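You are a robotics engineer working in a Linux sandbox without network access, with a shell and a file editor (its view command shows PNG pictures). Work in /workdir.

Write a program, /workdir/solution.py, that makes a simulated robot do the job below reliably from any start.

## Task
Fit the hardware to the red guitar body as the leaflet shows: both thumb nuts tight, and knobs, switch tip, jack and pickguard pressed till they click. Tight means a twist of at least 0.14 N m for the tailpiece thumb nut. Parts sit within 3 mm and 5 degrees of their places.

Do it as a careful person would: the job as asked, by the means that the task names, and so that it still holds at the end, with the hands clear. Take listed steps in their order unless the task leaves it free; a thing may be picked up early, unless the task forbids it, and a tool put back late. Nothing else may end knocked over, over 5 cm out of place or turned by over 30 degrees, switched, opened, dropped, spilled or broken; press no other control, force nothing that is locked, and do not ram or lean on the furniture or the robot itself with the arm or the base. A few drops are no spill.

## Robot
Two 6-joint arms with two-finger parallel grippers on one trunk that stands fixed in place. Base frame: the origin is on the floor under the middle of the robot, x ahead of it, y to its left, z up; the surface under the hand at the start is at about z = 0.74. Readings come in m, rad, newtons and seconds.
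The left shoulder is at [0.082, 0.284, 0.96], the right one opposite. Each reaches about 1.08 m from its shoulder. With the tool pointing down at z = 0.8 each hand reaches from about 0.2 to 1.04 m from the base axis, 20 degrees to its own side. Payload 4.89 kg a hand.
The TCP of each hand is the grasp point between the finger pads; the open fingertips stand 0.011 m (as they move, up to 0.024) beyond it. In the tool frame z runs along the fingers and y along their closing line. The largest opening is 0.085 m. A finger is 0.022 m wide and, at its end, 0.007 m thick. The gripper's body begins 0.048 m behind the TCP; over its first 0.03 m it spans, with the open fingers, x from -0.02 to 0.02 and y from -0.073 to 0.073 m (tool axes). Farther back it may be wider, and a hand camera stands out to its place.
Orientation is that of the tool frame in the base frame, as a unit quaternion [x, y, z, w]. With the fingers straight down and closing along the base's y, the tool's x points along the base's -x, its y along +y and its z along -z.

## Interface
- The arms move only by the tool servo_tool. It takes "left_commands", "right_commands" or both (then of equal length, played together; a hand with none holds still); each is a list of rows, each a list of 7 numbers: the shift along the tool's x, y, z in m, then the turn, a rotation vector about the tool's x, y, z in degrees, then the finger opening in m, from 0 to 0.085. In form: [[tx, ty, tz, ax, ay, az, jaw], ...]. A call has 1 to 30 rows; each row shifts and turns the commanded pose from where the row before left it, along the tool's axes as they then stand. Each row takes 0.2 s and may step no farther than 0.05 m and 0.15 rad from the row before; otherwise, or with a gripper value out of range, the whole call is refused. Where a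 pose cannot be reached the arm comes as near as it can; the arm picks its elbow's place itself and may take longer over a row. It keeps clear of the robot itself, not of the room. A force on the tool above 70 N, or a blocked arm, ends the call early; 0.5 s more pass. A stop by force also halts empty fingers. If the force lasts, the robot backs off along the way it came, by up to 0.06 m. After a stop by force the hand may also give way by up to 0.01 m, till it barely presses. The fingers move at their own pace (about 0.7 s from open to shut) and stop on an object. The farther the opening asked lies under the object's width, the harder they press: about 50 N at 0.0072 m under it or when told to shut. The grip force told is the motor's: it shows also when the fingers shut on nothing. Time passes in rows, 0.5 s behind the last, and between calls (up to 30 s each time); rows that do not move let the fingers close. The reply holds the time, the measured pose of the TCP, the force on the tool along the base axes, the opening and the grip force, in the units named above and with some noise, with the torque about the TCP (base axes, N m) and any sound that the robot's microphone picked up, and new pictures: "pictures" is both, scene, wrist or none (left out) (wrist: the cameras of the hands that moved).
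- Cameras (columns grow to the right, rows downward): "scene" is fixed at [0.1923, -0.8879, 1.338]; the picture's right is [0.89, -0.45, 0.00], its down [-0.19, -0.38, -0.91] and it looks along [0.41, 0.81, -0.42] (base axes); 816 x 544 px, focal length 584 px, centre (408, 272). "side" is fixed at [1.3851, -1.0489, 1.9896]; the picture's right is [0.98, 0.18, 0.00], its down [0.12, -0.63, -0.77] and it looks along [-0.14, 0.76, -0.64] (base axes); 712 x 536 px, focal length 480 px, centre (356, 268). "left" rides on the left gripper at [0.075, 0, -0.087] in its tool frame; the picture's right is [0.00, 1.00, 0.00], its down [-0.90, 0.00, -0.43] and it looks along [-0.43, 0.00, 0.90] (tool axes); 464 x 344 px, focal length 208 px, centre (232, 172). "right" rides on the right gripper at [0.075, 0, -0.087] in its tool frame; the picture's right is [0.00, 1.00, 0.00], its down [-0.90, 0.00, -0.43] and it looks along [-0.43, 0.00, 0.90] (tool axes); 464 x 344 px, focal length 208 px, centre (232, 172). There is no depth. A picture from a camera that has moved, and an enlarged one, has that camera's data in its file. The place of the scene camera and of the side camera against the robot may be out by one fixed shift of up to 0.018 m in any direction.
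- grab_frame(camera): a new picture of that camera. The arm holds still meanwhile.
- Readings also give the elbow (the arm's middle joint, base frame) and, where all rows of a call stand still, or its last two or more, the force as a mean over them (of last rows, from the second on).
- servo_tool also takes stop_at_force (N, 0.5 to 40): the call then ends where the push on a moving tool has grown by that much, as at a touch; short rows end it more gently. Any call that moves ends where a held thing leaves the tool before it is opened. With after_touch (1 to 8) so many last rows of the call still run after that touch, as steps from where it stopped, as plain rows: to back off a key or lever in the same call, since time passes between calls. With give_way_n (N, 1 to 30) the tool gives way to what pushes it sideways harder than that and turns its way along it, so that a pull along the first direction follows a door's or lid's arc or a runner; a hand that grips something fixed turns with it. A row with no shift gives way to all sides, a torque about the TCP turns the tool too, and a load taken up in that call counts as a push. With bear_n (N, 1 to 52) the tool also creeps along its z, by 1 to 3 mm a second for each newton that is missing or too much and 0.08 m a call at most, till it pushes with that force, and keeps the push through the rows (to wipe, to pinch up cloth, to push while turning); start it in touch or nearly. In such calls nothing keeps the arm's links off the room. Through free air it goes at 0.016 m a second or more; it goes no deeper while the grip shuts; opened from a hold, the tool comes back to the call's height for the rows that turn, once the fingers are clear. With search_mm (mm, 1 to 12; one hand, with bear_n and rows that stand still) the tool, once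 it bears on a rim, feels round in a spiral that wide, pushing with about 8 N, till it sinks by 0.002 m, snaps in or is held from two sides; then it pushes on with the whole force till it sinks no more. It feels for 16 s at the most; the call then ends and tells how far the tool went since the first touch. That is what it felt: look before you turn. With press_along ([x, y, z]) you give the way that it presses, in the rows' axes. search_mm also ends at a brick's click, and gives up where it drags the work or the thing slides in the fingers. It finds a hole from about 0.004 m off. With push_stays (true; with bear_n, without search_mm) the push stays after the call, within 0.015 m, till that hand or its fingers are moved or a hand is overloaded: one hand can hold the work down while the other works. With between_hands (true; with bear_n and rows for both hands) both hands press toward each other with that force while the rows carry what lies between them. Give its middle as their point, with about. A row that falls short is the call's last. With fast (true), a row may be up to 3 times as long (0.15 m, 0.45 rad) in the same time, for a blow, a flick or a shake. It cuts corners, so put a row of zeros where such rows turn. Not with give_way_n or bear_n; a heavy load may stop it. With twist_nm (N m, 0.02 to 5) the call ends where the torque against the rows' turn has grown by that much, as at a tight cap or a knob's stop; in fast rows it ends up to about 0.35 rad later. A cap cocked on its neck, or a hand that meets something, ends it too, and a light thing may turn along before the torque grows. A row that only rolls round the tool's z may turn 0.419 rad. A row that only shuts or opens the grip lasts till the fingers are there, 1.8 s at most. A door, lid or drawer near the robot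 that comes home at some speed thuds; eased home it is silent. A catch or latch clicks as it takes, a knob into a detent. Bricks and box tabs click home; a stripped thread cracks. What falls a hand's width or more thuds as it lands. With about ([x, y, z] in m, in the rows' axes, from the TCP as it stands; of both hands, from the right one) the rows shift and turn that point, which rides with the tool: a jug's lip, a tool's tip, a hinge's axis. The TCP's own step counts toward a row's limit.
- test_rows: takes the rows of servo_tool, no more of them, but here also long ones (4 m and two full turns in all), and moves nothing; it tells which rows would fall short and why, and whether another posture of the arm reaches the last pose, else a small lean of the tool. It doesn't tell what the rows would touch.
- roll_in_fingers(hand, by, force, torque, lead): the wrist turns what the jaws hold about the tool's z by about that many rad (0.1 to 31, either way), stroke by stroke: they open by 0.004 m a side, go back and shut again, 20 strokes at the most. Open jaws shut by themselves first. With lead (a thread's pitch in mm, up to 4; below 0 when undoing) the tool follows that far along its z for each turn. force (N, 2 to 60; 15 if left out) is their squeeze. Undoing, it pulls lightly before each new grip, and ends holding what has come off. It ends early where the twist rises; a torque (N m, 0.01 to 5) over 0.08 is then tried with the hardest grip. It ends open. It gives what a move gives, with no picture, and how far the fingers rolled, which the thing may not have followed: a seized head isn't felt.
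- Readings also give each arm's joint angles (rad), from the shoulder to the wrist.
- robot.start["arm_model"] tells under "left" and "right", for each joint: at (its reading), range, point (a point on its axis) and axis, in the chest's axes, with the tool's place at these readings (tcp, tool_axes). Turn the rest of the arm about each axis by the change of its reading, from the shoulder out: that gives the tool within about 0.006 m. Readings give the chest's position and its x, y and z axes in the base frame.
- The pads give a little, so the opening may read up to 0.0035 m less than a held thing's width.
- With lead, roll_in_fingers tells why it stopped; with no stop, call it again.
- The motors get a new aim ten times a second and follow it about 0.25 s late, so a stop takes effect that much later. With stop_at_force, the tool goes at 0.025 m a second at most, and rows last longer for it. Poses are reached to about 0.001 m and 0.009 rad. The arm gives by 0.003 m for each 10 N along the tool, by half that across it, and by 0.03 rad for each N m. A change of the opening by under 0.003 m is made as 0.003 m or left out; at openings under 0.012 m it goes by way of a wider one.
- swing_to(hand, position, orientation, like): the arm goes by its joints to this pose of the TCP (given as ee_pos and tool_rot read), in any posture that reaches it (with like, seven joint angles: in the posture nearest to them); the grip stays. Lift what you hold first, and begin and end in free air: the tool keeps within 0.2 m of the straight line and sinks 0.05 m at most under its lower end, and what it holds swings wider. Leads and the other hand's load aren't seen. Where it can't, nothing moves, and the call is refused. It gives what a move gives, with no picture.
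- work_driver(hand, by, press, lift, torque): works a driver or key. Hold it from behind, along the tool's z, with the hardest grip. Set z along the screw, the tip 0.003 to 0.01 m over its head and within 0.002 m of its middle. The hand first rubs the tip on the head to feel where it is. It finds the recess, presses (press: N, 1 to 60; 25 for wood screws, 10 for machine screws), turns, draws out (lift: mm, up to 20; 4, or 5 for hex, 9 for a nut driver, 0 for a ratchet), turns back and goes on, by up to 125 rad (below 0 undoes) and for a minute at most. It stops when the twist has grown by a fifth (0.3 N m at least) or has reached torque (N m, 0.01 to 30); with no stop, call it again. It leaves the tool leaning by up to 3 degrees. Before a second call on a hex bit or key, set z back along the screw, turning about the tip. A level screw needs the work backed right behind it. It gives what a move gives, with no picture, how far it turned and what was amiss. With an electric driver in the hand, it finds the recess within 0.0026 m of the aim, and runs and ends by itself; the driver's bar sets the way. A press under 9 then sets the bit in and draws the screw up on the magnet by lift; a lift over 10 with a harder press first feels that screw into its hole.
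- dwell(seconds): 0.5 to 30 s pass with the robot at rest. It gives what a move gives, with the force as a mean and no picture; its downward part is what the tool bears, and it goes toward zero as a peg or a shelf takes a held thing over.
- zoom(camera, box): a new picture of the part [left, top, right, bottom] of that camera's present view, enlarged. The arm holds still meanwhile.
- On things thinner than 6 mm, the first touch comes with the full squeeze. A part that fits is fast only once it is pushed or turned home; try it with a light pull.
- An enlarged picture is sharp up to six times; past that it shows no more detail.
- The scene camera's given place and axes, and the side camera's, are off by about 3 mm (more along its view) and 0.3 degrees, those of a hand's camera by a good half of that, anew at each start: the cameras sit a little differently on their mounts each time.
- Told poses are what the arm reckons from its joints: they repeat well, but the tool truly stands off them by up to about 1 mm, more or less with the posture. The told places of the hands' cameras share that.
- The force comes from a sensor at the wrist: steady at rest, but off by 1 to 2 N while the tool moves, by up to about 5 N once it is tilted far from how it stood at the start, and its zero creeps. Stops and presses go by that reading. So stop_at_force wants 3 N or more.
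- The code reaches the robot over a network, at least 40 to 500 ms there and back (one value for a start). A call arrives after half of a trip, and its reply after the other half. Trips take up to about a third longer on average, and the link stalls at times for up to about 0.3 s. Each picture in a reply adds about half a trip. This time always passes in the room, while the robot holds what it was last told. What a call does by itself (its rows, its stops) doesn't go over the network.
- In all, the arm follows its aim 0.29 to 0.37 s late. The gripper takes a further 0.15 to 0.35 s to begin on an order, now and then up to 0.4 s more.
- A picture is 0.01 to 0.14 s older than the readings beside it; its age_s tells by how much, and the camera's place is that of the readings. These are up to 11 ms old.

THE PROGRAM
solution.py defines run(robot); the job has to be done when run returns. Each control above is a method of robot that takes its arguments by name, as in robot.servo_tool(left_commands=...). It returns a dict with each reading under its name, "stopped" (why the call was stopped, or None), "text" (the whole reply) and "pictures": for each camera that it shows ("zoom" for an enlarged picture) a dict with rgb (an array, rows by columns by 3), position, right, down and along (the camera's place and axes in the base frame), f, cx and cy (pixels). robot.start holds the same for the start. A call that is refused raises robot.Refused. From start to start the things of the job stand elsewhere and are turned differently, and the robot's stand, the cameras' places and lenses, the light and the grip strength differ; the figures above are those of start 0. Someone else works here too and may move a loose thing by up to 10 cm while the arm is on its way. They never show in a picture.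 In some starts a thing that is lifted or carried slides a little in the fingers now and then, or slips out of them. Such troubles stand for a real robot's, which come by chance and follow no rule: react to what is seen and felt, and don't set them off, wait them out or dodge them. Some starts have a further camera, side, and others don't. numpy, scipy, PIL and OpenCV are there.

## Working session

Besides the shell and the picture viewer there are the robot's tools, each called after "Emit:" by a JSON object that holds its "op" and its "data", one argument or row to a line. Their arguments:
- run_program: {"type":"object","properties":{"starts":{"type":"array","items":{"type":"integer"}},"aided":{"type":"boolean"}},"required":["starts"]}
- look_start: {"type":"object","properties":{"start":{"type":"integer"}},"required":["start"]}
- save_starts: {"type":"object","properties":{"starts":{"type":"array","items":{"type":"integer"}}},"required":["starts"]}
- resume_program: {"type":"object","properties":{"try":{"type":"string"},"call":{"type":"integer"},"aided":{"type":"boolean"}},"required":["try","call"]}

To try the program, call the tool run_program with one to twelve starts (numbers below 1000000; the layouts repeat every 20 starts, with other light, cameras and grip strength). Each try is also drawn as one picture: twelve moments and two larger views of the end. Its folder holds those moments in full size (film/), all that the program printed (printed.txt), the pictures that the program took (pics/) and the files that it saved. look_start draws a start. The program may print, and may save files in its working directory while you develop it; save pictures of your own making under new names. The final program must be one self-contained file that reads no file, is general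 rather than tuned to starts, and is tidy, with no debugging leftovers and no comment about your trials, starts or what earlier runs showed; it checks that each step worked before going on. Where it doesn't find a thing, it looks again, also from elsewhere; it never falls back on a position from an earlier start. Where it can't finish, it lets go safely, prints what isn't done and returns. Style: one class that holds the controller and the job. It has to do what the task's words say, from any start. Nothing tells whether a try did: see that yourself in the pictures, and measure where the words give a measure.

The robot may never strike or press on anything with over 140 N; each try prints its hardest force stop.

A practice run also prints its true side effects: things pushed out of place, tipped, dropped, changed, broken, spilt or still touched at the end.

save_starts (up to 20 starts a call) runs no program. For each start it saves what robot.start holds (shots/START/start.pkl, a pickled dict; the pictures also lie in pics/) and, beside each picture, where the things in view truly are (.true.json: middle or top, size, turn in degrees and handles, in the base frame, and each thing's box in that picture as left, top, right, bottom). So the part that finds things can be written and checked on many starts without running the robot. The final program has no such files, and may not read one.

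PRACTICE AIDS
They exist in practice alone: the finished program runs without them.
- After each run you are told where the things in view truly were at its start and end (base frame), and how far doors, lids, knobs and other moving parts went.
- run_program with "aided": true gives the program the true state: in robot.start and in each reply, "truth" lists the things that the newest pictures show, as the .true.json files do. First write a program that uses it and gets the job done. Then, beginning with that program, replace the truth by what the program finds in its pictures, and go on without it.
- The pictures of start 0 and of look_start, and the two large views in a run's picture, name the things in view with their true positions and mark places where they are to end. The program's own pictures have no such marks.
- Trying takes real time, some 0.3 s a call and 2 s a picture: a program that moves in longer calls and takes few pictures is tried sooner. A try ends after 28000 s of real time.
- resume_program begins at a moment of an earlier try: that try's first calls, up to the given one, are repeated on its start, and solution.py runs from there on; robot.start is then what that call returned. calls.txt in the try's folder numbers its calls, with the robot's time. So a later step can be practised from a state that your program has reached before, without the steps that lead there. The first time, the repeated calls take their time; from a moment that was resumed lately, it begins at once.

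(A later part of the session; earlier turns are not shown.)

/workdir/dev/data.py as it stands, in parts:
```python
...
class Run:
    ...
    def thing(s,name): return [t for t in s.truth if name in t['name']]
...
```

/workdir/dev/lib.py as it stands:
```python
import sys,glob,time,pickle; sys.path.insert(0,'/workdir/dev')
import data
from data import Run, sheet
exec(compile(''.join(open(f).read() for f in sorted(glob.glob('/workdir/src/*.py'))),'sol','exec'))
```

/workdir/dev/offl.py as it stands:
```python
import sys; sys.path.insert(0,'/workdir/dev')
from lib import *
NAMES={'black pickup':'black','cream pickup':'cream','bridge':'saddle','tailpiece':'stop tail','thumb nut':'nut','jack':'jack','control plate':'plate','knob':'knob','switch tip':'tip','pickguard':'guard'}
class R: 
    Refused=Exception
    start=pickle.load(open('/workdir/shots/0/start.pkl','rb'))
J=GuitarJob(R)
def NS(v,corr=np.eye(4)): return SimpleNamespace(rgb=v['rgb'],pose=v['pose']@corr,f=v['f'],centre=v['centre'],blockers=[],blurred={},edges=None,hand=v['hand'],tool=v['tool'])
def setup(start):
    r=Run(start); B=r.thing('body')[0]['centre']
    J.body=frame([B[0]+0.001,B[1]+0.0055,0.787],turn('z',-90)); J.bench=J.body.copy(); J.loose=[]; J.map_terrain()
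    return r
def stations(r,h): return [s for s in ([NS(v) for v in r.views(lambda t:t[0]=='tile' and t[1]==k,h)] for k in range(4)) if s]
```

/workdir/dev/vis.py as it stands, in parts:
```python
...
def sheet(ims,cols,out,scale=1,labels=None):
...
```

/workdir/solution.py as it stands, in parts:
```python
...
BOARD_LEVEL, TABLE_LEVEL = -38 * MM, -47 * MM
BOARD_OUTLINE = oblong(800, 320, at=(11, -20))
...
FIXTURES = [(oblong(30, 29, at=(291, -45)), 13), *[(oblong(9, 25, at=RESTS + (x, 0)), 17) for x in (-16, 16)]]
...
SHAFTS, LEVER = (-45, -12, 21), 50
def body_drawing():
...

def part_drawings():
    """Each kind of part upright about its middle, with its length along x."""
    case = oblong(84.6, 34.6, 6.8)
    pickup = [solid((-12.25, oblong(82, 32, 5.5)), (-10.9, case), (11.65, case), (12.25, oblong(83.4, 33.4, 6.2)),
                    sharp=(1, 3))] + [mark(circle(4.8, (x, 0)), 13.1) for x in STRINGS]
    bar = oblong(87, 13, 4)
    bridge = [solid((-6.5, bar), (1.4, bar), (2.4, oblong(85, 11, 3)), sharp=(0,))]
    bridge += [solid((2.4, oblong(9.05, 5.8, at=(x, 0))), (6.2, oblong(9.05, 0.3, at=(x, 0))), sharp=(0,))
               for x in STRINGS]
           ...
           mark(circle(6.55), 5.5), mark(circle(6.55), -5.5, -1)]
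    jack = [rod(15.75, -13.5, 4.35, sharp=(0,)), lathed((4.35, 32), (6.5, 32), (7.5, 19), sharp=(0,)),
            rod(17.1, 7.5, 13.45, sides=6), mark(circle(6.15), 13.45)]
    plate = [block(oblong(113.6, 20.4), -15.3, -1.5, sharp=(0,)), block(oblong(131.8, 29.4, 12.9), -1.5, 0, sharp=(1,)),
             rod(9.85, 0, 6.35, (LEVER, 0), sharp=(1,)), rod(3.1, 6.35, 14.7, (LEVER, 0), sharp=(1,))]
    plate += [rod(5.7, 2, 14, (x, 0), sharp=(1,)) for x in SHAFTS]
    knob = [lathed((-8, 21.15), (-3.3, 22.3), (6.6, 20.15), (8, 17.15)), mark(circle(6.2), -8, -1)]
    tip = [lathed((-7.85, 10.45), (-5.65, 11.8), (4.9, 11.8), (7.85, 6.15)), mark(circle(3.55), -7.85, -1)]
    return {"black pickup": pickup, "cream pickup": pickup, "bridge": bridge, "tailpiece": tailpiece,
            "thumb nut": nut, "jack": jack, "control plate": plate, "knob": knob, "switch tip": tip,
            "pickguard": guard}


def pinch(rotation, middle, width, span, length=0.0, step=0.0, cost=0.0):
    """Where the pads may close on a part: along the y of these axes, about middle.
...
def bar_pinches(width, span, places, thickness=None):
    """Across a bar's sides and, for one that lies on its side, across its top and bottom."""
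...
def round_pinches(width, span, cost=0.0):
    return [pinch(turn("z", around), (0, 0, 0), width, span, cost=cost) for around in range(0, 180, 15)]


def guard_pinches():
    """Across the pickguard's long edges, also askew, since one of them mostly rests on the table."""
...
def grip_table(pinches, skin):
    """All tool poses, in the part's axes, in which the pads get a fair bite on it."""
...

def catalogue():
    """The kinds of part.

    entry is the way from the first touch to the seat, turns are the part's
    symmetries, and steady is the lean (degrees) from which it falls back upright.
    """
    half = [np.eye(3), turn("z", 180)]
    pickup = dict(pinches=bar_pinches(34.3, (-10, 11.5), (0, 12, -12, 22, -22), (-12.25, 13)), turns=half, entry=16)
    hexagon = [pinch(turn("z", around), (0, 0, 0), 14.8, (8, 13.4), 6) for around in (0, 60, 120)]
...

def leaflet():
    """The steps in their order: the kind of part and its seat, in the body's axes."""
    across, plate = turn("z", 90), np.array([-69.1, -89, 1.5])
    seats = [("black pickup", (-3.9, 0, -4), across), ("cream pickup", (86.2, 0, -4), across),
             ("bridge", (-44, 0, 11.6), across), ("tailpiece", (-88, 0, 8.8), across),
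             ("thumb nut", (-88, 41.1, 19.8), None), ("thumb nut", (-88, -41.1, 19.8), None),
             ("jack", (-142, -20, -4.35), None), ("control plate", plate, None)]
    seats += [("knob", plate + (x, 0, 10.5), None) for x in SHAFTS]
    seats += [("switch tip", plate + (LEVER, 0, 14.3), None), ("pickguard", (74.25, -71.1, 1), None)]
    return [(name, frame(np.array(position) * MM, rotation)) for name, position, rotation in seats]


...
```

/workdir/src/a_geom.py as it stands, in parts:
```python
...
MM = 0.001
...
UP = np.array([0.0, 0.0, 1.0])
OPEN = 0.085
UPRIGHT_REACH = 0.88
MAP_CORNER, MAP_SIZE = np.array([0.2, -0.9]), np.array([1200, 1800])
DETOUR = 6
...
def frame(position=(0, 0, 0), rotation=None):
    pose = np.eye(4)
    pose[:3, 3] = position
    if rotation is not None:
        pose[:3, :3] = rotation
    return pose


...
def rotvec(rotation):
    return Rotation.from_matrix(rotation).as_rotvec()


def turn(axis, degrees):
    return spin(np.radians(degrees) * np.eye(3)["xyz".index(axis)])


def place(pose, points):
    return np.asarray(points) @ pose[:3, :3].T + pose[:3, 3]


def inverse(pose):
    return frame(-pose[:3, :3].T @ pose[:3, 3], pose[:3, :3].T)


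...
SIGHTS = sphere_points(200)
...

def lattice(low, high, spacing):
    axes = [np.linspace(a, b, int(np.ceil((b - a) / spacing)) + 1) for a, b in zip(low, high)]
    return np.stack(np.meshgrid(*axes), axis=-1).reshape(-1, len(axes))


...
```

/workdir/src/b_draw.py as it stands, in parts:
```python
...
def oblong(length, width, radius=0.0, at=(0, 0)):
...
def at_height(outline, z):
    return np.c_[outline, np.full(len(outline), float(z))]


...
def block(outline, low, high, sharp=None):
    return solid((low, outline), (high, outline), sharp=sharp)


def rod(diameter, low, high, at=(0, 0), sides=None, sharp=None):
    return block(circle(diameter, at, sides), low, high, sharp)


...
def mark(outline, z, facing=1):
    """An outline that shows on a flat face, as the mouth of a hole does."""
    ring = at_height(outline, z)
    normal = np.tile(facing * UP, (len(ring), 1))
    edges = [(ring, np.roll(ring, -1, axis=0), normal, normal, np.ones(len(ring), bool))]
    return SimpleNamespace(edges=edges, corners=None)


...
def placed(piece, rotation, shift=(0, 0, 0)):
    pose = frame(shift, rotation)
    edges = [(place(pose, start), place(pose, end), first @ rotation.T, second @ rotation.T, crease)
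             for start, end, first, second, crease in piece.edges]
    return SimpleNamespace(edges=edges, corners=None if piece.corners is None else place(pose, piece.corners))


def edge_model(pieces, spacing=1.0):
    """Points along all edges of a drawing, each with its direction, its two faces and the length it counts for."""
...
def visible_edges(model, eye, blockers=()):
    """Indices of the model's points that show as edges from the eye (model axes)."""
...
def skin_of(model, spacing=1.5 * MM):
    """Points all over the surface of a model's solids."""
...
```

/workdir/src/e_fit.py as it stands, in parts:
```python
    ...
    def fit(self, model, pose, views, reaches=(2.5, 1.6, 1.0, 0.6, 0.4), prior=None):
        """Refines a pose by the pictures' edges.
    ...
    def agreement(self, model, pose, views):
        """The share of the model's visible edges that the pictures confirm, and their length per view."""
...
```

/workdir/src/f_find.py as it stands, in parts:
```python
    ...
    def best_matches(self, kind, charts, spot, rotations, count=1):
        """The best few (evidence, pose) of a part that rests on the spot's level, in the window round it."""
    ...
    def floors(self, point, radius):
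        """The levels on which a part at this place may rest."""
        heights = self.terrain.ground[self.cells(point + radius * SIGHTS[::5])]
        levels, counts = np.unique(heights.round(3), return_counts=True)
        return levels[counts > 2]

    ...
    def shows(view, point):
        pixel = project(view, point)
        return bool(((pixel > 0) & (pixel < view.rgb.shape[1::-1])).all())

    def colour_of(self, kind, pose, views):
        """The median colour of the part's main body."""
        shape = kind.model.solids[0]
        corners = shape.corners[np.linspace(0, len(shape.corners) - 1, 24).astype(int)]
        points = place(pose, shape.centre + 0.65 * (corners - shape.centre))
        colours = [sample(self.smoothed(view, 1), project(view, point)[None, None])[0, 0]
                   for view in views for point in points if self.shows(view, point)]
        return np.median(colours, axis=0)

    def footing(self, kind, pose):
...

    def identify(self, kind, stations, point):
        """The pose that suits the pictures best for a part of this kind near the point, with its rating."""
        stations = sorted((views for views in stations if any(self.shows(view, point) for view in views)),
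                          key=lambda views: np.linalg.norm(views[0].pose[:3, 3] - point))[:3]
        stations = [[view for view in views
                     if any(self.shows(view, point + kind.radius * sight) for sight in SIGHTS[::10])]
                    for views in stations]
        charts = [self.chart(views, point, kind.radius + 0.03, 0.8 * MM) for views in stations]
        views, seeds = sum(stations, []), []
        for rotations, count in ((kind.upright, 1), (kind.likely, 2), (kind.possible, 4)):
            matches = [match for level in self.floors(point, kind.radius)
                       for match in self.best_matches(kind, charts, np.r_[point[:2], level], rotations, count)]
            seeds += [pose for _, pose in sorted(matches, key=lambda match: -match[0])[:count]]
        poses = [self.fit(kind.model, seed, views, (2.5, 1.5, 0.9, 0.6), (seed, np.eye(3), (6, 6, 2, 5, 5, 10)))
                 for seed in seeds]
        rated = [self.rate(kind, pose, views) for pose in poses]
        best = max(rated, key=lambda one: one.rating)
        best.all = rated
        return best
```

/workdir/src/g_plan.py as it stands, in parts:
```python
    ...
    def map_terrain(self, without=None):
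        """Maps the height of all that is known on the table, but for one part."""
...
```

View /workdir/view/a.png

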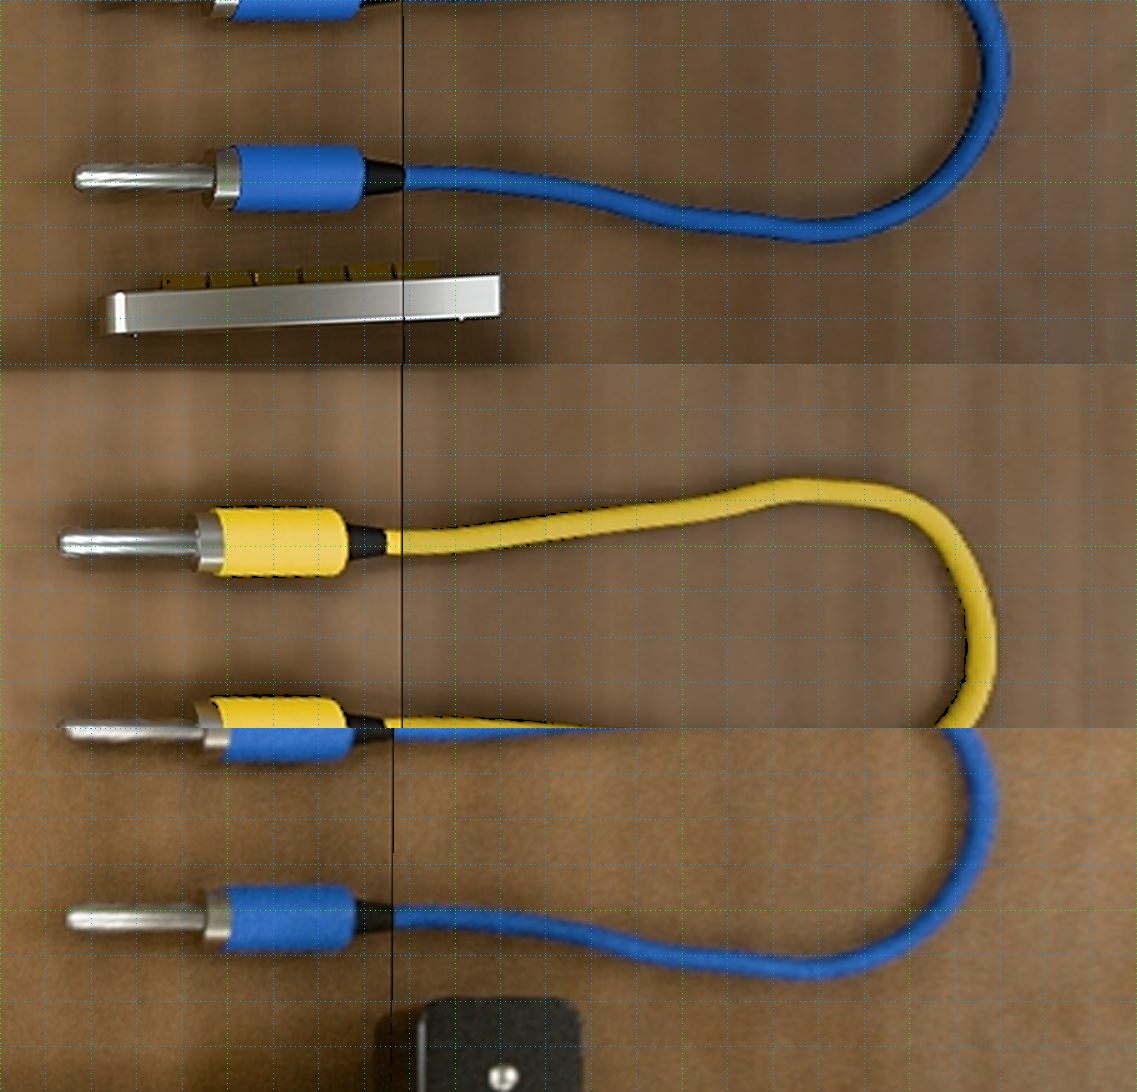

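```bash
cd /workdir && python3 - <<'E'
p='/workdir/src/c_parts.py'; s=open(p).read()
i=s.index('def catalogue():'); j=s.index('def leaflet():')
s=s[:i]+'''def shape_of(name, drawing, spacing=1.0, **traits):
    """All that is needed to look for a thing in pictures."""
    model = edge_model(drawing, spacing)
    corners = np.vstack([shape.corners for shape in model.solids.values()])
    radius = np.linalg.norm(corners, axis=1).max()
    shown = visible_edges(model, np.array([0.2, 0.2, 1]) * (0.25 + 3 * radius))
    traits = {"turns": [np.eye(3)], "round": False, "corners": corners, **traits}
    return SimpleNamespace(name=name, drawing=drawing, model=model, radius=radius, outlines={},
                           edge_length=model.length[shown].sum(), **traits)


def catalogue():
    """The kinds of loose thing.

    colour bounds hue, saturation and value; turns are a part's symmetries; rolls
    are the ways a long part mostly lies; entry is the way from the first touch
    to the seat; steady is the lean (degrees) from which it falls back upright.
    """
    half = [np.eye(3), turn("z", 180)]
    white, places = ((0, 0, 0.62), (360, 0.25, 1)), (0, 10, -10, 20, -20)
    pickup = dict(pinches=bar_pinches(34.3, (-10, 11.5), (0, 12, -12, 22, -22), (-12.25, 13)), turns=half,
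                  rolls=(0, 90, 180), entry=14.5)
    hexagon = [pinch(turn("z", around), (0, 0, 0), 14.8, (8, 13.4), 6) for around in (0, 60, 120)]
    kinds = {
        "black pickup": dict(colour=((0, 0, 0), (360, 1, 0.42)), **pickup),
        "cream pickup": dict(colour=((15, 0.06, 0.55), (90, 0.5, 1)), **pickup),
        "bridge": dict(pinches=bar_pinches(13, (-6, 1.5), places, (-6.5, 6.3)), turns=half, rolls=(0, 90, 180),
                       entry=9.6, colour=((0, 0, 0), (360, 0.8, 1))),
        "tailpiece": dict(pinches=bar_pinches(17.6, (-5, 3.7), places, (-5.5, 5.5)), turns=half, rolls=(0, 90),
                          entry=18, upright_bias=0.14),
        "thumb nut": dict(pinches=round_pinches(21, (-4.7, 4.7)), turns=[np.eye(3), turn("x", 180)], round=True,
                          entry=7, upright_bias=0),
        "jack": dict(pinches=hexagon + round_pinches(32, (4.4, 6.4), 2) + round_pinches(15.7, (-13, 0), 2),
                     round=True, entry=18, clicks=True, steady=10),
        "control plate": dict(pinches=bar_pinches(29.2, (-1.5, 0), (0, 15, -15, 30, -30), (-15.3, 15)),
                              rolls=(0, 25, -25, 72, -72, 135, -135), entry=14, steady=20),
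        "knob": dict(pinches=round_pinches(22, (-7, 4)), round=True, entry=12, clicks=True,
                     colour=((24, 0.42, 0.45), (56, 1, 1))),
        "switch tip": dict(pinches=round_pinches(11.8, (-5.6, 4.9)), round=True, entry=9, clicks=True, steady=10,
                           colour=white),
        "pickguard": dict(pinches=guard_pinches(), rolls=(0, 16, -16, 32, -32, 50, -50, 180), entry=7.5, clicks=True,
                          colour=white),
        "patch plug": dict(pinches=[], round=True, colour=((0, 0.45, 0.2), (360, 1, 1)), upright_bias=0)}
    defaults = dict(clicks=False, steady=30, upright_bias=0.05, colour=((0, 0, 0), (360, 0.55, 1)))
    for name, drawing in part_drawings().items():
        kind = kinds[name] = shape_of(name, drawing, **{**defaults, **kinds[name]})
        kind.skin = skin_of(kind.model)
        kind.grips = grip_table(kind.pinches, kind.skin) if kind.pinches else None
        if name == "patch plug":
            kind.likely = kind.possible = bar_attitudes((90,), (0,), 4, 360)
        elif kind.round:
            kind.likely, kind.possible = round_attitudes(60), round_attitudes(300, (0, 20, 40)[:1 + 2 * (name == "jack")])
        else:
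            kind.likely = bar_attitudes(kind.rolls, (0,), 4, 360 // len(kind.turns))
            kind.possible = bar_attitudes(range(0, 360, 15), (0, 11, -11, 22, -22), 3, 360 // len(kind.turns))
        kind.upright = kind.possible[kind.possible[:, 2, 2] > kind.possible[:, 2, 2].max() - 1e-4]
    return kinds


'''+s[j:]
s=s.replace('''    return {"black pickup": pickup, "cream pickup": pickup, "bridge": bridge, "tailpiece": tailpiece,
            "thumb nut": nut, "jack": jack, "control plate": plate, "knob": knob, "switch tip": tip,
            "pickguard": guard}''','''    plug = [rod(14.3, -14, 13), rod(12.5, -19, -14), rod(6.3, -49, -19, sharp=()), rod(7, 13, 22, sharp=())]
    return {"black pickup": pickup, "cream pickup": pickup, "bridge": bridge, "tailpiece": tailpiece,
            "thumb nut": nut, "jack": jack, "control plate": plate, "knob": knob, "switch tip": tip,
            "pickguard": guard, "patch plug": plug}''')
s=s.replace('''def part_drawings():''','''def board_drawing():
    level = BOARD_LEVEL / MM
    return [mark(BOARD_OUTLINE, level)] + [block(outline, level, level + height) for outline, height in FIXTURES]


def stand_drawing(height):
    """The leaflet on its stand, about the middle of its lower edge, up to a height on the page."""
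    page = block(oblong(420, height, at=(0, height / 2)), -0.5, 0, sharp=(1,))
    if height < 297:
        page.edges = [tuple(column[1:] for column in page.edges[1])]
    return [placed(page, turn("x", 63), (0, 0, 3))]


def part_drawings():''')
s=s.replace('''(-3.9, 0, -4), across), ("cream pickup", (86.2, 0, -4), across),
             ("bridge", (-44, 0, 11.6), across), ("tailpiece", (-88, 0, 8.8), across),
             ("thumb nut", (-88, 41.1, 19.8), None), ("thumb nut", (-88, -41.1, 19.8), None),
             ("jack", (-142, -20, -4.35), None),''','''(-3.9, 0, -2.6), across), ("cream pickup", (86.2, 0, -2.6), across),
             ("bridge", (-44, 0, 11.8), across), ("tailpiece", (-88, 0, 9), across),
             ("thumb nut", (-88, 41.1, 20), None), ("thumb nut", (-88, -41.1, 20), None),
             ("jack", (-142, -20, -4.5), None),''').replace("(x, 0, 10.5)","(x, 0, 10)").replace("(LEVER, 0, 14.3)","(LEVER, 0, 13.5)")
open(p,'w').write(s)

p='/workdir/src/f_find.py'; s=open(p).read()
s=s.replace('''    def colour_of(self, kind, pose, views):
        """The median colour of the part's main body."""''','''    def has_colour(self, kind, pose, views):
        """Whether the part's main body shows in its kind's colour."""''').replace('''        return np.median(colours, axis=0)
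''','''        return bool(colours) and bool(coloured(np.median(colours, axis=0)[None, None], *kind.colour)[0, 0])
''')
s=s.replace('''        best.all = rated
''','''        best.all = rated
        best.kind, best.credible = kind, best.share > 0.44 and self.has_colour(kind, best.pose, views)
''')
s=s.replace('''        stations = sorted((views for views in stations if any(self.shows(view, point) for view in views)),
                          key=lambda views: np.linalg.norm(views[0].pose[:3, 3] - point))[:3]
        stations = [[view for view in views
                     if any(self.shows(view, point + kind.radius * sight) for sight in SIGHTS[::10])]
                    for views in stations]
''','''        stations = [[view for view in stations[k]
                     if any(self.shows(view, point + kind.radius * sight) for sight in SIGHTS[::10])]
                    for k in self.best_stations(stations, point)]
''')
s=s.replace('''    def identify(self''','''    def best_stations(self, stations, point):
        """The numbers of the nearest three places from which a picture shows the point."""
        showing = [k for k, views in enumerate(stations) if any(self.shows(view, point) for view in views)]
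        return sorted(showing, key=lambda k: np.linalg.norm(stations[k][0].pose[:3, 3] - point))[:3]

    def identify(self''')
s+='''
    def candidates(self, kind, stations, charts, spots, count):
        """Up to count places, apart from one another, where the charts look most like this kind of part."""
        matches = [match for spot, chosen in spots for level in self.floors(spot, 0.02)
                   for match in self.best_matches(kind, [charts[k] for k in chosen], np.r_[spot[:2], level],
                                                  kind.likely)]
        places = []
        for evidence, pose in sorted(matches, key=lambda match: -match[0]):
            point = pose[:3, 3]
            if len(places) == count or evidence < 0.33:
                break
            views = [view for k in self.best_stations(stations, point) for view in stations[k]]
            if (all(np.linalg.norm(point - other) > 0.018 for other in places) and self.is_vacant(kind, pose, 9 * MM)
                    and self.has_colour(kind, pose, views)):
                places.append(point)
        return places

    def is_vacant(self, kind, pose, tolerance):
        """Whether a part could lie so without cutting deeply into anything on the map."""
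        points = place(pose, kind.skin)
        cells = self.cells(points)
        depth = np.where(self.terrain.near[cells] > self.terrain.ground[cells] + 1 * MM,
                         self.terrain.near[cells], self.terrain.ground[cells] - tolerance) - points[:, 2]
        return (depth > 2 * MM).mean() < 0.2

    def find_parts(self, stations, low, high):
        """Looks for all things that are missing from the list of loose ones in a stretch of the table (bench axes)."""
        spots = place(self.bench, at_height(lattice(low, high, 0.04), BOARD_LEVEL + 0.008))
        middle = (spots.min(axis=0) + spots.max(axis=0)) / 2
        charts = [self.chart(views, middle, np.abs(spots - middle).max() + 0.1, 1.3 * MM) for views in stations]
        self.map_terrain()
        spots = [(spot, self.best_stations(stations, spot)) for spot in spots
                 if self.terrain.near[self.cells(spot)] < self.bench[2, 3] + 0.03]
        spots = [(spot, chosen) for spot, chosen in spots if len(chosen) > 1]
        found = []
        for kind in self.kinds.values():
            if self.missing(kind):
                found += [self.identify(kind, stations, point)
                          for point in self.candidates(kind, stations, charts, spots, self.missing(kind) + 3)]
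        for one in sorted(found, key=lambda one: -(one.share + one.rating + 0.3 * one.kind.edge_length)):
            if one.credible and self.missing(one.kind) and self.is_vacant(one.kind, one.pose, 6 * MM):
                self.loose.append(SimpleNamespace(kind=one.kind, pose=one.pose, seen=one))
                self.map_terrain()
        self.found = found
        return charts

    def missing(self, kind):
        """How many of this kind are neither fitted nor in a hand nor known to lie about."""
        wanted = sum(step.kind is kind and step.fitted is None for step in self.steps) if kind.grips else 8
        return max(wanted - sum(part.kind is kind for part in [*self.loose, *filter(None, self.held.values())]), 0)

    def find_cords(self, charts):
        """Points on the patch cords: the strong colours that all charts show on the bare table."""
        votes = np.array([ndimage.binary_dilation(sum(coloured(chart.rgb, (low, 0.55, 0.2), (high, 1, 1))
                                                      for low, high in ((0, 8), (44, 360))), iterations=2)
                          for chart in charts])
        cells = np.argwhere(votes.sum(axis=0) >= np.maximum(np.sum([chart.seen for chart in charts], axis=0), 2))
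        points = at_height(charts[0].corner + (cells + 0.5) * charts[0].grain, self.bench[2, 3] + TABLE_LEVEL + 5 * MM)
        return points[self.terrain.far[self.cells(points)] < points[:, 2] + 0.012]

    def find_large(self, kind, views, spots, rotations):
        """The pose of a large thing that stands at one of the spots, and the share of its edges that are seen."""
        middle = (spots.min(axis=0) + spots.max(axis=0)) / 2
        charts = [self.chart([view], middle, np.abs(spots - middle).max() + 0.3, 2.2 * MM) for view in views]
        matches = [match for spot in spots for match in self.best_matches(kind, charts, spot, rotations)]
        poses = [self.fit(kind.model, pose, views, (8, 5, 3, 2, 1.2), (pose, np.eye(3), (20, 20, 8, 0.2, 0.2, 5)))
                 for _, pose in sorted(matches, key=lambda match: -match[0])[:4]]
        return max(((pose, self.agreement(kind.model, pose, views)[0]) for pose in poses), key=lambda one: one[1])

    def find_body(self, views):
        """Finds the body at the largest red patch of the pictures; tells whether it is there."""
        middle = np.array([0.75, 0, TABLE_HEIGHT - TABLE_LEVEL])
        chart = self.chart(views, middle, 0.5, 4 * MM)
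        red = coloured(chart.rgb, (0, 0.6, 0.3), (14, 1, 1)) | coloured(chart.rgb, (345, 0.6, 0.3), (360, 1, 1))
        labels, count = ndimage.label(ndimage.binary_opening(red, iterations=3))
        if not count:
            return False
        centre = np.argwhere(labels == 1 + np.bincount(labels[labels > 0] - 1).argmax()).mean(axis=0)
        spots = at_height(chart.corner + centre * chart.grain + lattice((-0.06, -0.06), (0.06, 0.06), 0.06), middle[2])
        body = shape_of("body", body_drawing(), 2.0, corners=np.zeros((1, 3)))
        pose, share = self.find_large(body, views, spots, bar_attitudes((0,), (0,), 1.5, 360))
        self.body_share = share
        if share > 0.4:
            self.body = pose
        return share > 0.4

    def find_stand(self, views):
        """Finds the leaflet's stand behind the board and returns points all over it, or None."""
        spots = place(self.bench, at_height(lattice((-0.13, 0.2), (0.13, 0.32), 0.065), TABLE_LEVEL + 3 * MM))
        rotations = np.array([self.bench[:3, :3] @ turn("z", yaw) for yaw in range(-35, 36)])
        pose, share = self.find_large(shape_of("stand", stand_drawing(110), 4.0), views, spots, rotations)
        self.stand_share, self.stand = share, pose
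        if share < 0.35:
            return None
        ground = lattice((-0.213, -0.003), (0.213, 0.195), 2.5 * MM)
        return place(pose, np.c_[ground, np.minimum(0.012 + ground[:, 1] * np.tan(np.radians(63)), 0.27)])
'''
open(p,'w').write(s)
p='/workdir/src/a_geom.py'; s=open(p).read()
s=s.replace("OPEN = 0.085\n","OPEN = 0.085\nTABLE_HEIGHT = 0.74\n")
s=s.replace('''def lattice(''','''def coloured(rgb, low, high):
    """Which pixels lie within bounds on hue, saturation and value."""
    hsv = cv2.cvtColor(rgb.astype(np.float32) / 255.01, cv2.COLOR_RGB2HSV)
    return ((hsv >= low) & (hsv <= high)).all(axis=2)


def lattice(''')
open(p,'w').write(s)
E
cat > /tmp/t7.py <<'E'
import sys; sys.path.insert(0,'/workdir/dev')
from offl import *
NAMES['patch plug']='plug'; ims=[]
for st in map(int,sys.argv[1:]):
  r=setup(st); true=J.body; t0=time.time()
  vs=[NS(v) for v in r.views(lambda t:t in(('frame',1),))]
  J.body=None; ok=J.find_body(vs); L=r.thing('leaflet')[0]
  print('==',st,'body',ok,'%.2f'%J.body_share,((J.body[:3,3]-true[:3,3])*1e3).round(1) if ok else '',end=' ')
  J.body=true; J.clutter=np.zeros((0,3)); pts=J.find_stand(vs); T=frame([*L['centre'][:2],0.74],turn('z',L['yaw']))@frame((0,-0.0965,0))
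  e=inverse(T)@J.stand; print('stand %.2f'%J.stand_share,(e[:3,3]*1e3).round(0),np.degrees(rotvec(e[:3,:3]))[2].round(1),'%.1fs'%(time.time()-t0),end=' ')
  J.clutter=pts; S=stations(r,'left')+stations(r,'right'); t0=time.time()
  charts=J.find_parts(S,(-0.53,-0.22),(0.53,0.3)); cords=J.find_cords(charts); print('%.1fs'%(time.time()-t0))
  for k in J.kinds.values():
    T=r.thing(NAMES[k.name]); got=[p for p in J.loose if p.kind is k]
    ds=[1e3*min(np.linalg.norm(p.pose[:3,3]-t['centre']) for t in T) for p in got]
    if k.grips and (len(got)!=len(T) or max(ds)>8) or not k.grips and len(got)<7:
        print('   ',k.name,len(got),'of',len(T),[('%.0f'%(1e3*min(np.linalg.norm(f.pose[:3,3]-t['centre']) for t in T)),'%.2f'%f.share,'%.2f'%f.rating,f.credible) for f in J.found if f.kind is k])
  false=[(f.kind.name,'%.2f'%f.share,'%.2f'%f.rating) for f in J.found if f.kind.grips and f.credible and min(np.linalg.norm(f.pose[:3,3]-t['centre']) for t in r.thing(NAMES[f.kind.name]))>0.02 and J.is_vacant(f.kind,f.pose,6*MM)]
  if false: print('    free false:',false)
  J.clutter=np.vstack([pts,cords]); J.map_terrain(); ims.append((np.clip((J.terrain.near[300:950,250:1550]-0.738)/0.06,0,1)*255).astype(np.uint8))
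sheet(ims,2,'/workdir/view/%s.png'%('a' if sys.argv[1]=='0' else 'b'),scale=0.6)
E
(python3 /tmp/t7.py 0 19 22 23 24 25 > /tmp/o1 2>&1 &  python3 /tmp/t7.py 26 28 34 35 37 38 > /tmp/o2 2>&1; wait); cat /tmp/o1 /tmp/o2 | cut -c1-400
```

```text
== 0 body True 0.76 [-1.3  1.2  2.8] stand 0.89 [-0. -1.  1.] 0.5 0.5s 54.3s
    thumb nut 1 of 2 [('1', '0.61', '0.31', True), ('60', '0.62', '0.19', True), ('94', '0.61', '0.18', True), ('95', '0.56', '0.15', True), ('821', '0.52', '0.16', True)]
    switch tip 0 of 1 [('231', '0.46', '0.16', False), ('180', '0.43', '0.11', np.False_), ('353', '0.25', '-0.08', np.False_), ('319', '0.28', '-0.09', np.False_)]
    pickguard 0 of 1 [('724', '0.21', '-0.13', np.False_), ('722', '0.27', '-0.08', np.False_), ('223', '0.43', '-0.03', np.False_), ('212', '0.24', '-0.11', np.False_)]
    patch plug 6 of 6 [('12', '0.69', '0.94', True), ('12', '0.68', '0.91', True), ('13', '0.65', '0.84', True), ('12', '0.72', '1.00', True), ('13', '0.59', '0.48', True), ('432', '0.30', '-0.00', np.False_), ('13', '0.50', '0.33', True), ('38', '0.33', '0.03', np.False_), ('237', '0.30', '-0.12', np.False_), ('453', '0.18', '-0.23', np.False_), ('404', '0.30', '-0.00', np.False_)]
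    free false: [('bridge', '0.62', '0.02'), ('knob', '0.55', '0.12'), ('knob', '0.47', '0.06')]
== 19 body True 0.77 [-0.9  0.3 -1. ] stand 0.91 [ 1. -0. -1.] 0.1 0.5s 51.6s
    switch tip 0 of 1 [('245', '0.42', '0.07', np.False_), ('349', '0.38', '0.08', np.False_), ('205', '0.52', '0.14', True), ('434', '0.47', '0.15', True)]
    patch plug 3 of 6 [('12', '0.65', '0.58', False), ('14', '0.70', '0.96', True), ('14', '0.65', '0.84', True), ('14', '0.68', '0.91', True), ('444', '0.20', '-0.16', np.False_), ('93', '0.38', '-0.15', np.False_), ('408', '0.26', '-0.05', np.False_), ('396', '0.26', '-0.04', np.False_), ('408', '0.24', '-0.07', np.False_), ('133', '0.28', '-0.02', np.False_), ('466', '0.26', '-0.10', np.False_)
    free false: [('cream pickup', '0.54', '-0.08'), ('cream pickup', '0.53', '-0.03'), ('cream pickup', '0.54', '-0.05'), ('bridge', '0.66', '-0.02'), ('tailpiece', '0.49', '-0.08'), ('thumb nut', '0.45', '0.14'), ('thumb nut', '0.46', '0.15'), ('thumb nut', '0.62', '0.12'), ('knob', '0.56', '0.15'), ('knob', '0.48', '0.07')]
== 22 body True 0.72 [-0.   0.9  0.8] stand 0.77 [ 2. -1.  1.] 1.0 0.5s 49.6s
    thumb nut 2 of 2 [('39', '0.52', '0.13', True), ('1', '0.55', '0.31', True), ('47', '0.52', '0.14', True), ('171', '0.65', '0.13', True), ('3', '0.57', '0.09', True)]
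    patch plug 5 of 6 [('14', '0.55', '0.42', True), ('14', '0.64', '0.82', True), ('309', '0.38', '-0.06', np.False_), ('13', '0.64', '0.82', True), ('13', '0.64', '0.80', True), ('13', '0.65', '0.84', True), ('436', '0.26', '-0.06', np.False_), ('99', '0.26', '-0.04', np.False_), ('132', '0.25', '-0.06', np.False_), ('94', '0.28', '-0.03', np.False_), ('437', '0.26', '-0.06', np.False_)]
    free false: [('tailpiece', '0.57', '0.07'), ('jack', '0.48', '0.02'), ('switch tip', '0.57', '0.22')]
== 23 body True 0.73 [-2.   2.4 -2.3] stand 0.66 [-2. -1. -1.] 0.2 0.6s 55.5s
    thumb nut 2 of 2 [('3', '0.68', '0.40', True), ('174', '0.62', '0.12', True), ('158', '0.56', '0.10', True), ('894', '0.47', '0.10', True), ('104', '0.44', '0.11', np.False_)]
    jack 0 of 1 [('191', '0.38', '-0.16', np.False_), ('341', '0.28', '-0.03', np.False_), ('326', '0.43', '-0.03', np.False_), ('309', '0.39', '0.13', np.False_)]
    patch plug 6 of 6 [('11', '0.67', '0.88', True), ('11', '0.68', '0.91', True), ('11', '0.69', '0.92', True), ('14', '0.67', '0.88', True), ('14', '0.66', '0.86', True), ('14', '0.66', '0.85', True), ('429', '0.25', '-0.07', np.False_), ('89', '0.32', '-0.12', np.False_), ('402', '0.28', '-0.02', np.False_), ('446', '0.21', '-0.29', np.False_), ('23', '0.38', '0.11', np.False_)]
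    free false: [('bridge', '0.44', '-0.03'), ('knob', '0.45', '0.05'), ('pickguard', '0.57', '0.11'), ('pickguard', '0.50', '0.04')]
== 24 body True 0.70 [-0.4 -0.  -1.1] stand 0.53 [-0. -0. -2.] -0.2 0.6s 59.2s
    knob 3 of 3 [('1', '0.68', '0.37', True), ('1', '0.59', '0.31', True), ('154', '0.41', '0.04', np.False_), ('126', '0.42', '0.12', np.False_), ('144', '0.37', '0.05', np.False_), ('380', '0.49', '0.07', True)]
    pickguard 0 of 1 [('438', '0.39', '-0.03', np.False_), ('521', '0.43', '-0.04', np.False_), ('475', '0.42', '-0.08', np.False_), ('492', '0.37', '-0.07', np.False_)]
    patch plug 6 of 6 [('109', '0.43', '0.16', np.False_), ('75', '0.40', '0.15', np.False_), ('12', '0.66', '0.88', True), ('13', '0.64', '0.58', True), ('16', '0.67', '0.88', True), ('12', '0.58', '0.67', True), ('16', '0.60', '0.72', True), ('16', '0.65', '0.84', True), ('82', '0.35', '0.06', np.False_), ('99', '0.26', '-0.05', np.False_), ('306', '0.29', '-0.01', np.False_)]
    free false: [('thumb nut', '0.58', '0.13')]
== 25 body True 0.72 [-0.6  2.4  3.9] stand 0.57 [-1.  3. -1.] -0.7 0.5s 54.6s
    bridge 0 of 1 [('199', '0.57', '0.08', True), ('325', '0.33', '-0.05', np.False_), ('307', '0.38', '-0.02', np.False_), ('262', '0.44', '0.03', True)]
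    patch plug 5 of 6 [('14', '0.64', '0.83', True), ('14', '0.65', '0.82', True), ('13', '0.63', '0.80', True), ('13', '0.60', '0.72', True), ('431', '0.22', '-0.10', np.False_), ('70', '0.36', '-0.05', np.False_), ('440', '0.21', '-0.18', np.False_), ('13', '0.61', '0.74', True), ('393', '0.23', '-0.08', np.False_), ('82', '0.32', '0.02', np.False_), ('128', '0.32', '0.03', np.False_)]
    free false: [('black pickup', '0.50', '-0.04'), ('switch tip', '0.57', '0.27'), ('pickguard', '0.53', '0.00'), ('pickguard', '0.45', '-0.02')]
== 26 body True 0.68 [-4.4  1.2  3.2] stand 0.81 [-0. -1.  0.] -0.1 0.5s 54.5s
    thumb nut 1 of 2 [('5', '0.68', '0.38', True), ('52', '0.48', '0.11', True), ('98', '0.51', '0.14', True), ('91', '0.54', '0.15', True), ('791', '0.43', '0.12', np.False_)]
    jack 0 of 1 [('190', '0.39', '-0.15', np.False_), ('103', '0.36', '-0.01', np.False_), ('795', '0.38', '0.02', np.False_), ('759', '0.36', '-0.06', np.False_)]
    patch plug 5 of 6 [('280', '0.48', '0.21', False), ('10', '0.63', '0.81', True), ('289', '0.48', '0.12', False), ('11', '0.65', '0.83', True), ('11', '0.68', '0.91', True), ('13', '0.66', '0.86', True), ('14', '0.57', '0.65', True), ('414', '0.25', '-0.06', np.False_), ('393', '0.22', '-0.09', np.False_), ('422', '0.28', '-0.04', np.False_), ('169', '0.27', '-0.29', np.False_)]
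    free false: [('black pickup', '0.52', '-0.05'), ('knob', '0.47', '0.06')]
== 28 body True 0.78 [1.1 2.1 0.8] stand 0.92 [-1.  2.  1.] 0.2 0.5s 54.2s
    tailpiece 1 of 1 [('320', '0.38', '-0.06', np.False_), ('730', '0.30', '-0.12', np.False_), ('8', '0.72', '0.28', True), ('810', '0.24', '-0.14', np.False_)]
    jack 0 of 1 [('150', '0.41', '-0.14', np.False_), ('206', '0.38', '0.02', np.False_), ('168', '0.42', '-0.01', np.False_), ('192', '0.42', '0.06', np.False_)]
    patch plug 5 of 6 [('15', '0.68', '0.91', True), ('15', '0.67', '0.90', True), ('15', '0.66', '0.87', True), ('15', '0.70', '0.97', True), ('15', '0.66', '0.86', True), ('430', '0.28', '-0.03', np.False_), ('32', '0.26', '-0.06', np.False_), ('431', '0.22', '-0.15', np.False_), ('41', '0.21', '-0.14', np.False_), ('446', '0.22', '-0.16', np.False_), ('405', '0.31', '0.02', np.False_)]
    free false: [('black pickup', '0.47', '-0.09'), ('cream pickup', '0.48', '-0.06'), ('cream pickup', '0.49', '-0.06'), ('bridge', '0.45', '0.03'), ('bridge', '0.46', '0.03'), ('knob', '0.46', '0.06')]
== 34 body True 0.77 [-1.2 -1.1 -0.7] stand 0.83 [ 2. -2.  0.] 0.3 0.5s 52.7s
    thumb nut 2 of 2 [('2', '0.56', '0.26', True), ('258', '0.46', '0.09', True), ('208', '0.50', '0.13', True), ('686', '0.40', '0.07', np.False_), ('231', '0.65', '0.13', True)]
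    pickguard 0 of 1 [('302', '0.26', '-0.16', np.False_), ('327', '0.32', '-0.14', np.False_), ('397', '0.42', '-0.04', np.False_), ('311', '0.47', '0.04', False)]
    patch plug 5 of 7 [('250', '0.40', '0.17', np.False_), ('11', '0.63', '0.80', True), ('11', '0.63', '0.80', True), ('13', '0.57', '0.45', True), ('11', '0.65', '0.83', True), ('13', '0.56', '0.44', True), ('55', '0.32', '0.03', np.False_), ('432', '0.26', '-0.05', np.False_), ('430', '0.24', '-0.10', np.False_), ('388', '0.33', '0.03', np.False_), ('435', '0.24', '-0.29', np.False_)]
== 35 body True 0.74 [-1.8  0.7 -1.2] stand 0.83 [0. 0. 2.] -0.1 0.5s 56.4s
    knob 3 of 3 [('2', '0.66', '0.45', True), ('2', '0.73', '0.48', True), ('213', '0.45', '0.08', True), ('97', '0.39', '-0.08', np.False_), ('382', '0.32', '-0.03', np.False_), ('131', '0.51', '0.11', False)]
    patch plug 3 of 6 [('13', '0.70', '0.95', True), ('12', '0.64', '0.82', True), ('13', '0.72', '0.99', True), ('411', '0.27', '-0.04', np.False_), ('385', '0.31', '0.01', np.False_), ('439', '0.23', '-0.14', np.False_), ('82', '0.24', '-0.15', np.False_), ('161', '0.28', '-0.06', np.False_), ('117', '0.29', '-0.02', np.False_), ('288', '0.21', '-0.24', np.False_), ('19', '0.41', '0.16', np.Fals
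    free false: [('bridge', '0.47', '-0.07'), ('thumb nut', '0.45', '0.15'), ('jack', '0.45', '-0.00'), ('control plate', '0.50', '0.30')]
== 37 body True 0.75 [-3.5 -1.8 -1.1] stand 0.86 [ 0. -1. -0.] 0.1 0.6s 54.0s
    tailpiece 0 of 1 [('312', '0.46', '-0.12', True), ('139', '0.52', '0.10', True), ('264', '0.39', '-0.00', np.False_), ('449', '0.26', '-0.19', np.False_)]
    knob 2 of 3 [('3', '0.53', '0.22', True), ('3', '0.58', '0.42', True), ('390', '0.37', '0.04', np.False_), ('152', '0.60', '0.17', True), ('343', '0.38', '0.04', np.False_), ('173', '0.57', '0.30', True)]
    patch plug 5 of 6 [('285', '0.53', '0.39', True), ('12', '0.70', '0.95', True), ('11', '0.66', '0.86', True), ('11', '0.71', '0.98', True), ('13', '0.66', '0.89', True), ('13', '0.68', '0.91', True), ('432', '0.34', '0.05', np.False_), ('207', '0.22', '-0.06', np.False_), ('99', '0.27', '-0.03', np.False_), ('446', '0.21', '-0.19', np.False_), ('427', '0.19', '-0.19', np.False_)]
    free false: [('bridge', '0.47', '0.04')]
== 38 body True 0.79 [ 0.1  0.1 -0.3] stand 0.92 [-0.  1. -0.] 0.1 0.6s 54.0s
    patch plug 5 of 6 [('14', '0.69', '0.94', True), ('14', '0.67', '0.89', True), ('14', '0.63', '0.54', True), ('15', '0.57', '0.45', True), ('14', '0.66', '0.87', True), ('424', '0.24', '-0.08', np.False_), ('394', '0.26', '-0.05', np.False_), ('407', '0.31', '0.02', np.False_), ('447', '0.19', '-0.23', np.False_), ('440', '0.20', '-0.14', np.False_), ('55', '0.28', '-0.14', np.False_)]
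    free false: [('cream pickup', '0.48', '-0.03'), ('jack', '0.50', '0.01'), ('pickguard', '0.52', '0.02')]
```

```bash
cd /workdir && cat > /tmp/t8.py <<'E'
import sys; sys.path.insert(0,'/workdir/dev')
from offl import *
for st,name in [(0,'thumb nut'),(0,'switch tip'),(0,'pickguard'),(19,'switch tip'),(23,'thumb nut'),(23,'jack'),(24,'knob'),(24,'pickguard'),(25,'bridge'),(26,'thumb nut'),(26,'jack'),(34,'thumb nut'),(34,'pickguard'),(35,'knob'),(37,'tailpiece'),(37,'knob')]:
  r=setup(st); S=stations(r,'left')+stations(r,'right'); k=J.kinds[name]
  for T in r.thing(NAMES[name]):
    c=np.array(T['centre']); ch=J.best_stations(S,c)
    charts=[J.chart(S[i],np.r_[c[:2],0.757],0.12,1.3*MM) for i in ch]
    ms=sorted([m for z in J.floors(c,0.02) for m in J.best_matches(k,charts,np.r_[c[:2]+0.005,z],k.likely)],key=lambda m:-m[0])
    e,p=ms[0]; print(st,name,(place(inverse(J.bench),c)*1e3).round(0),T['tilt'],ch,'ev %.2f d%.0f'%(e,1e3*np.linalg.norm(p[:3,3]-c)),J.is_vacant(k,p,9*MM),J.has_colour(k,p,sum([S[i] for i in ch],[])))
E
python3 /tmp/t8.py
```

```text
0 thumb nut [-262. -178.  -33.] 0 [3, 0] ev 0.74 d3 True True
0 thumb nut [-402. -168.  -37.] 90 [3] ev 0.61 d1 True True
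0 switch tip [ 396. -193.  -41.] 90 [7] ev 0.82 d3 True True
0 pickguard [422. -76. -34.] 22 [7] ev 0.81 d6 True True
19 switch tip [ 140. -194.  -41.] 90 [4] ev 0.82 d9 True True
23 thumb nut [-342. -145.  -33.] 0 [3, 0] ev 0.70 d1 True True
23 thumb nut [-388. -190.  -37.] 90 [3] ev 0.72 d3 True True
23 jack [ 143. -172.  -25.] 0 [4] ev 0.78 d9 True True
24 knob [274. 224. -39.] 0 [5, 6] ev 0.81 d2 True True
24 knob [272.  36. -30.] 0 [5, 6, 7] ev 0.76 d2 True True
24 knob [424. -68. -39.] 0 [7] ev 0.80 d2 True True
24 pickguard [ 406. -183.  -38.] 12 [7] ev 0.83 d4 True True
25 bridge [-370. -176.  -32.] 0 [3] ev 0.77 d9 True True
26 thumb nut [-362. -174.  -33.] 0 [3] ev 0.83 d9 True True
26 thumb nut [-260.   -6.  -33.] 0 [1, 2, 3] ev 0.71 d5 True True
26 jack [430.  80. -32.] 40 [6] ev 0.66 d2 True True
34 thumb nut [-242. -176.  -33.] 0 [3, 0] ev 0.74 d3 True True
34 thumb nut [-372. -155.  -33.] 0 [3] ev 0.81 d2 True True
34 pickguard [ 375. -147.  -30.] 31 [7] ev 0.80 d3 True True
35 knob [320.  47. -30.] 0 [6, 5, 7] ev 0.78 d1 True True
35 knob [308. 154. -37.] 90 [6, 5] ev 0.73 d1 True True
35 knob [ 422. -138.  -39.] 0 [7] ev 0.81 d9 True True
37 tailpiece [-388. -109.  -33.] 0 [3] ev 0.74 d3 True True
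37 knob [283.  34. -30.] 0 [6, 5, 7] ev 0.78 d2 True True
37 knob [302.  73. -30.] 0 [6, 5, 7] ev 0.67 d2 True True
37 knob [424. -76. -34.] 41 [7] ev 0.80 d10 True True
```

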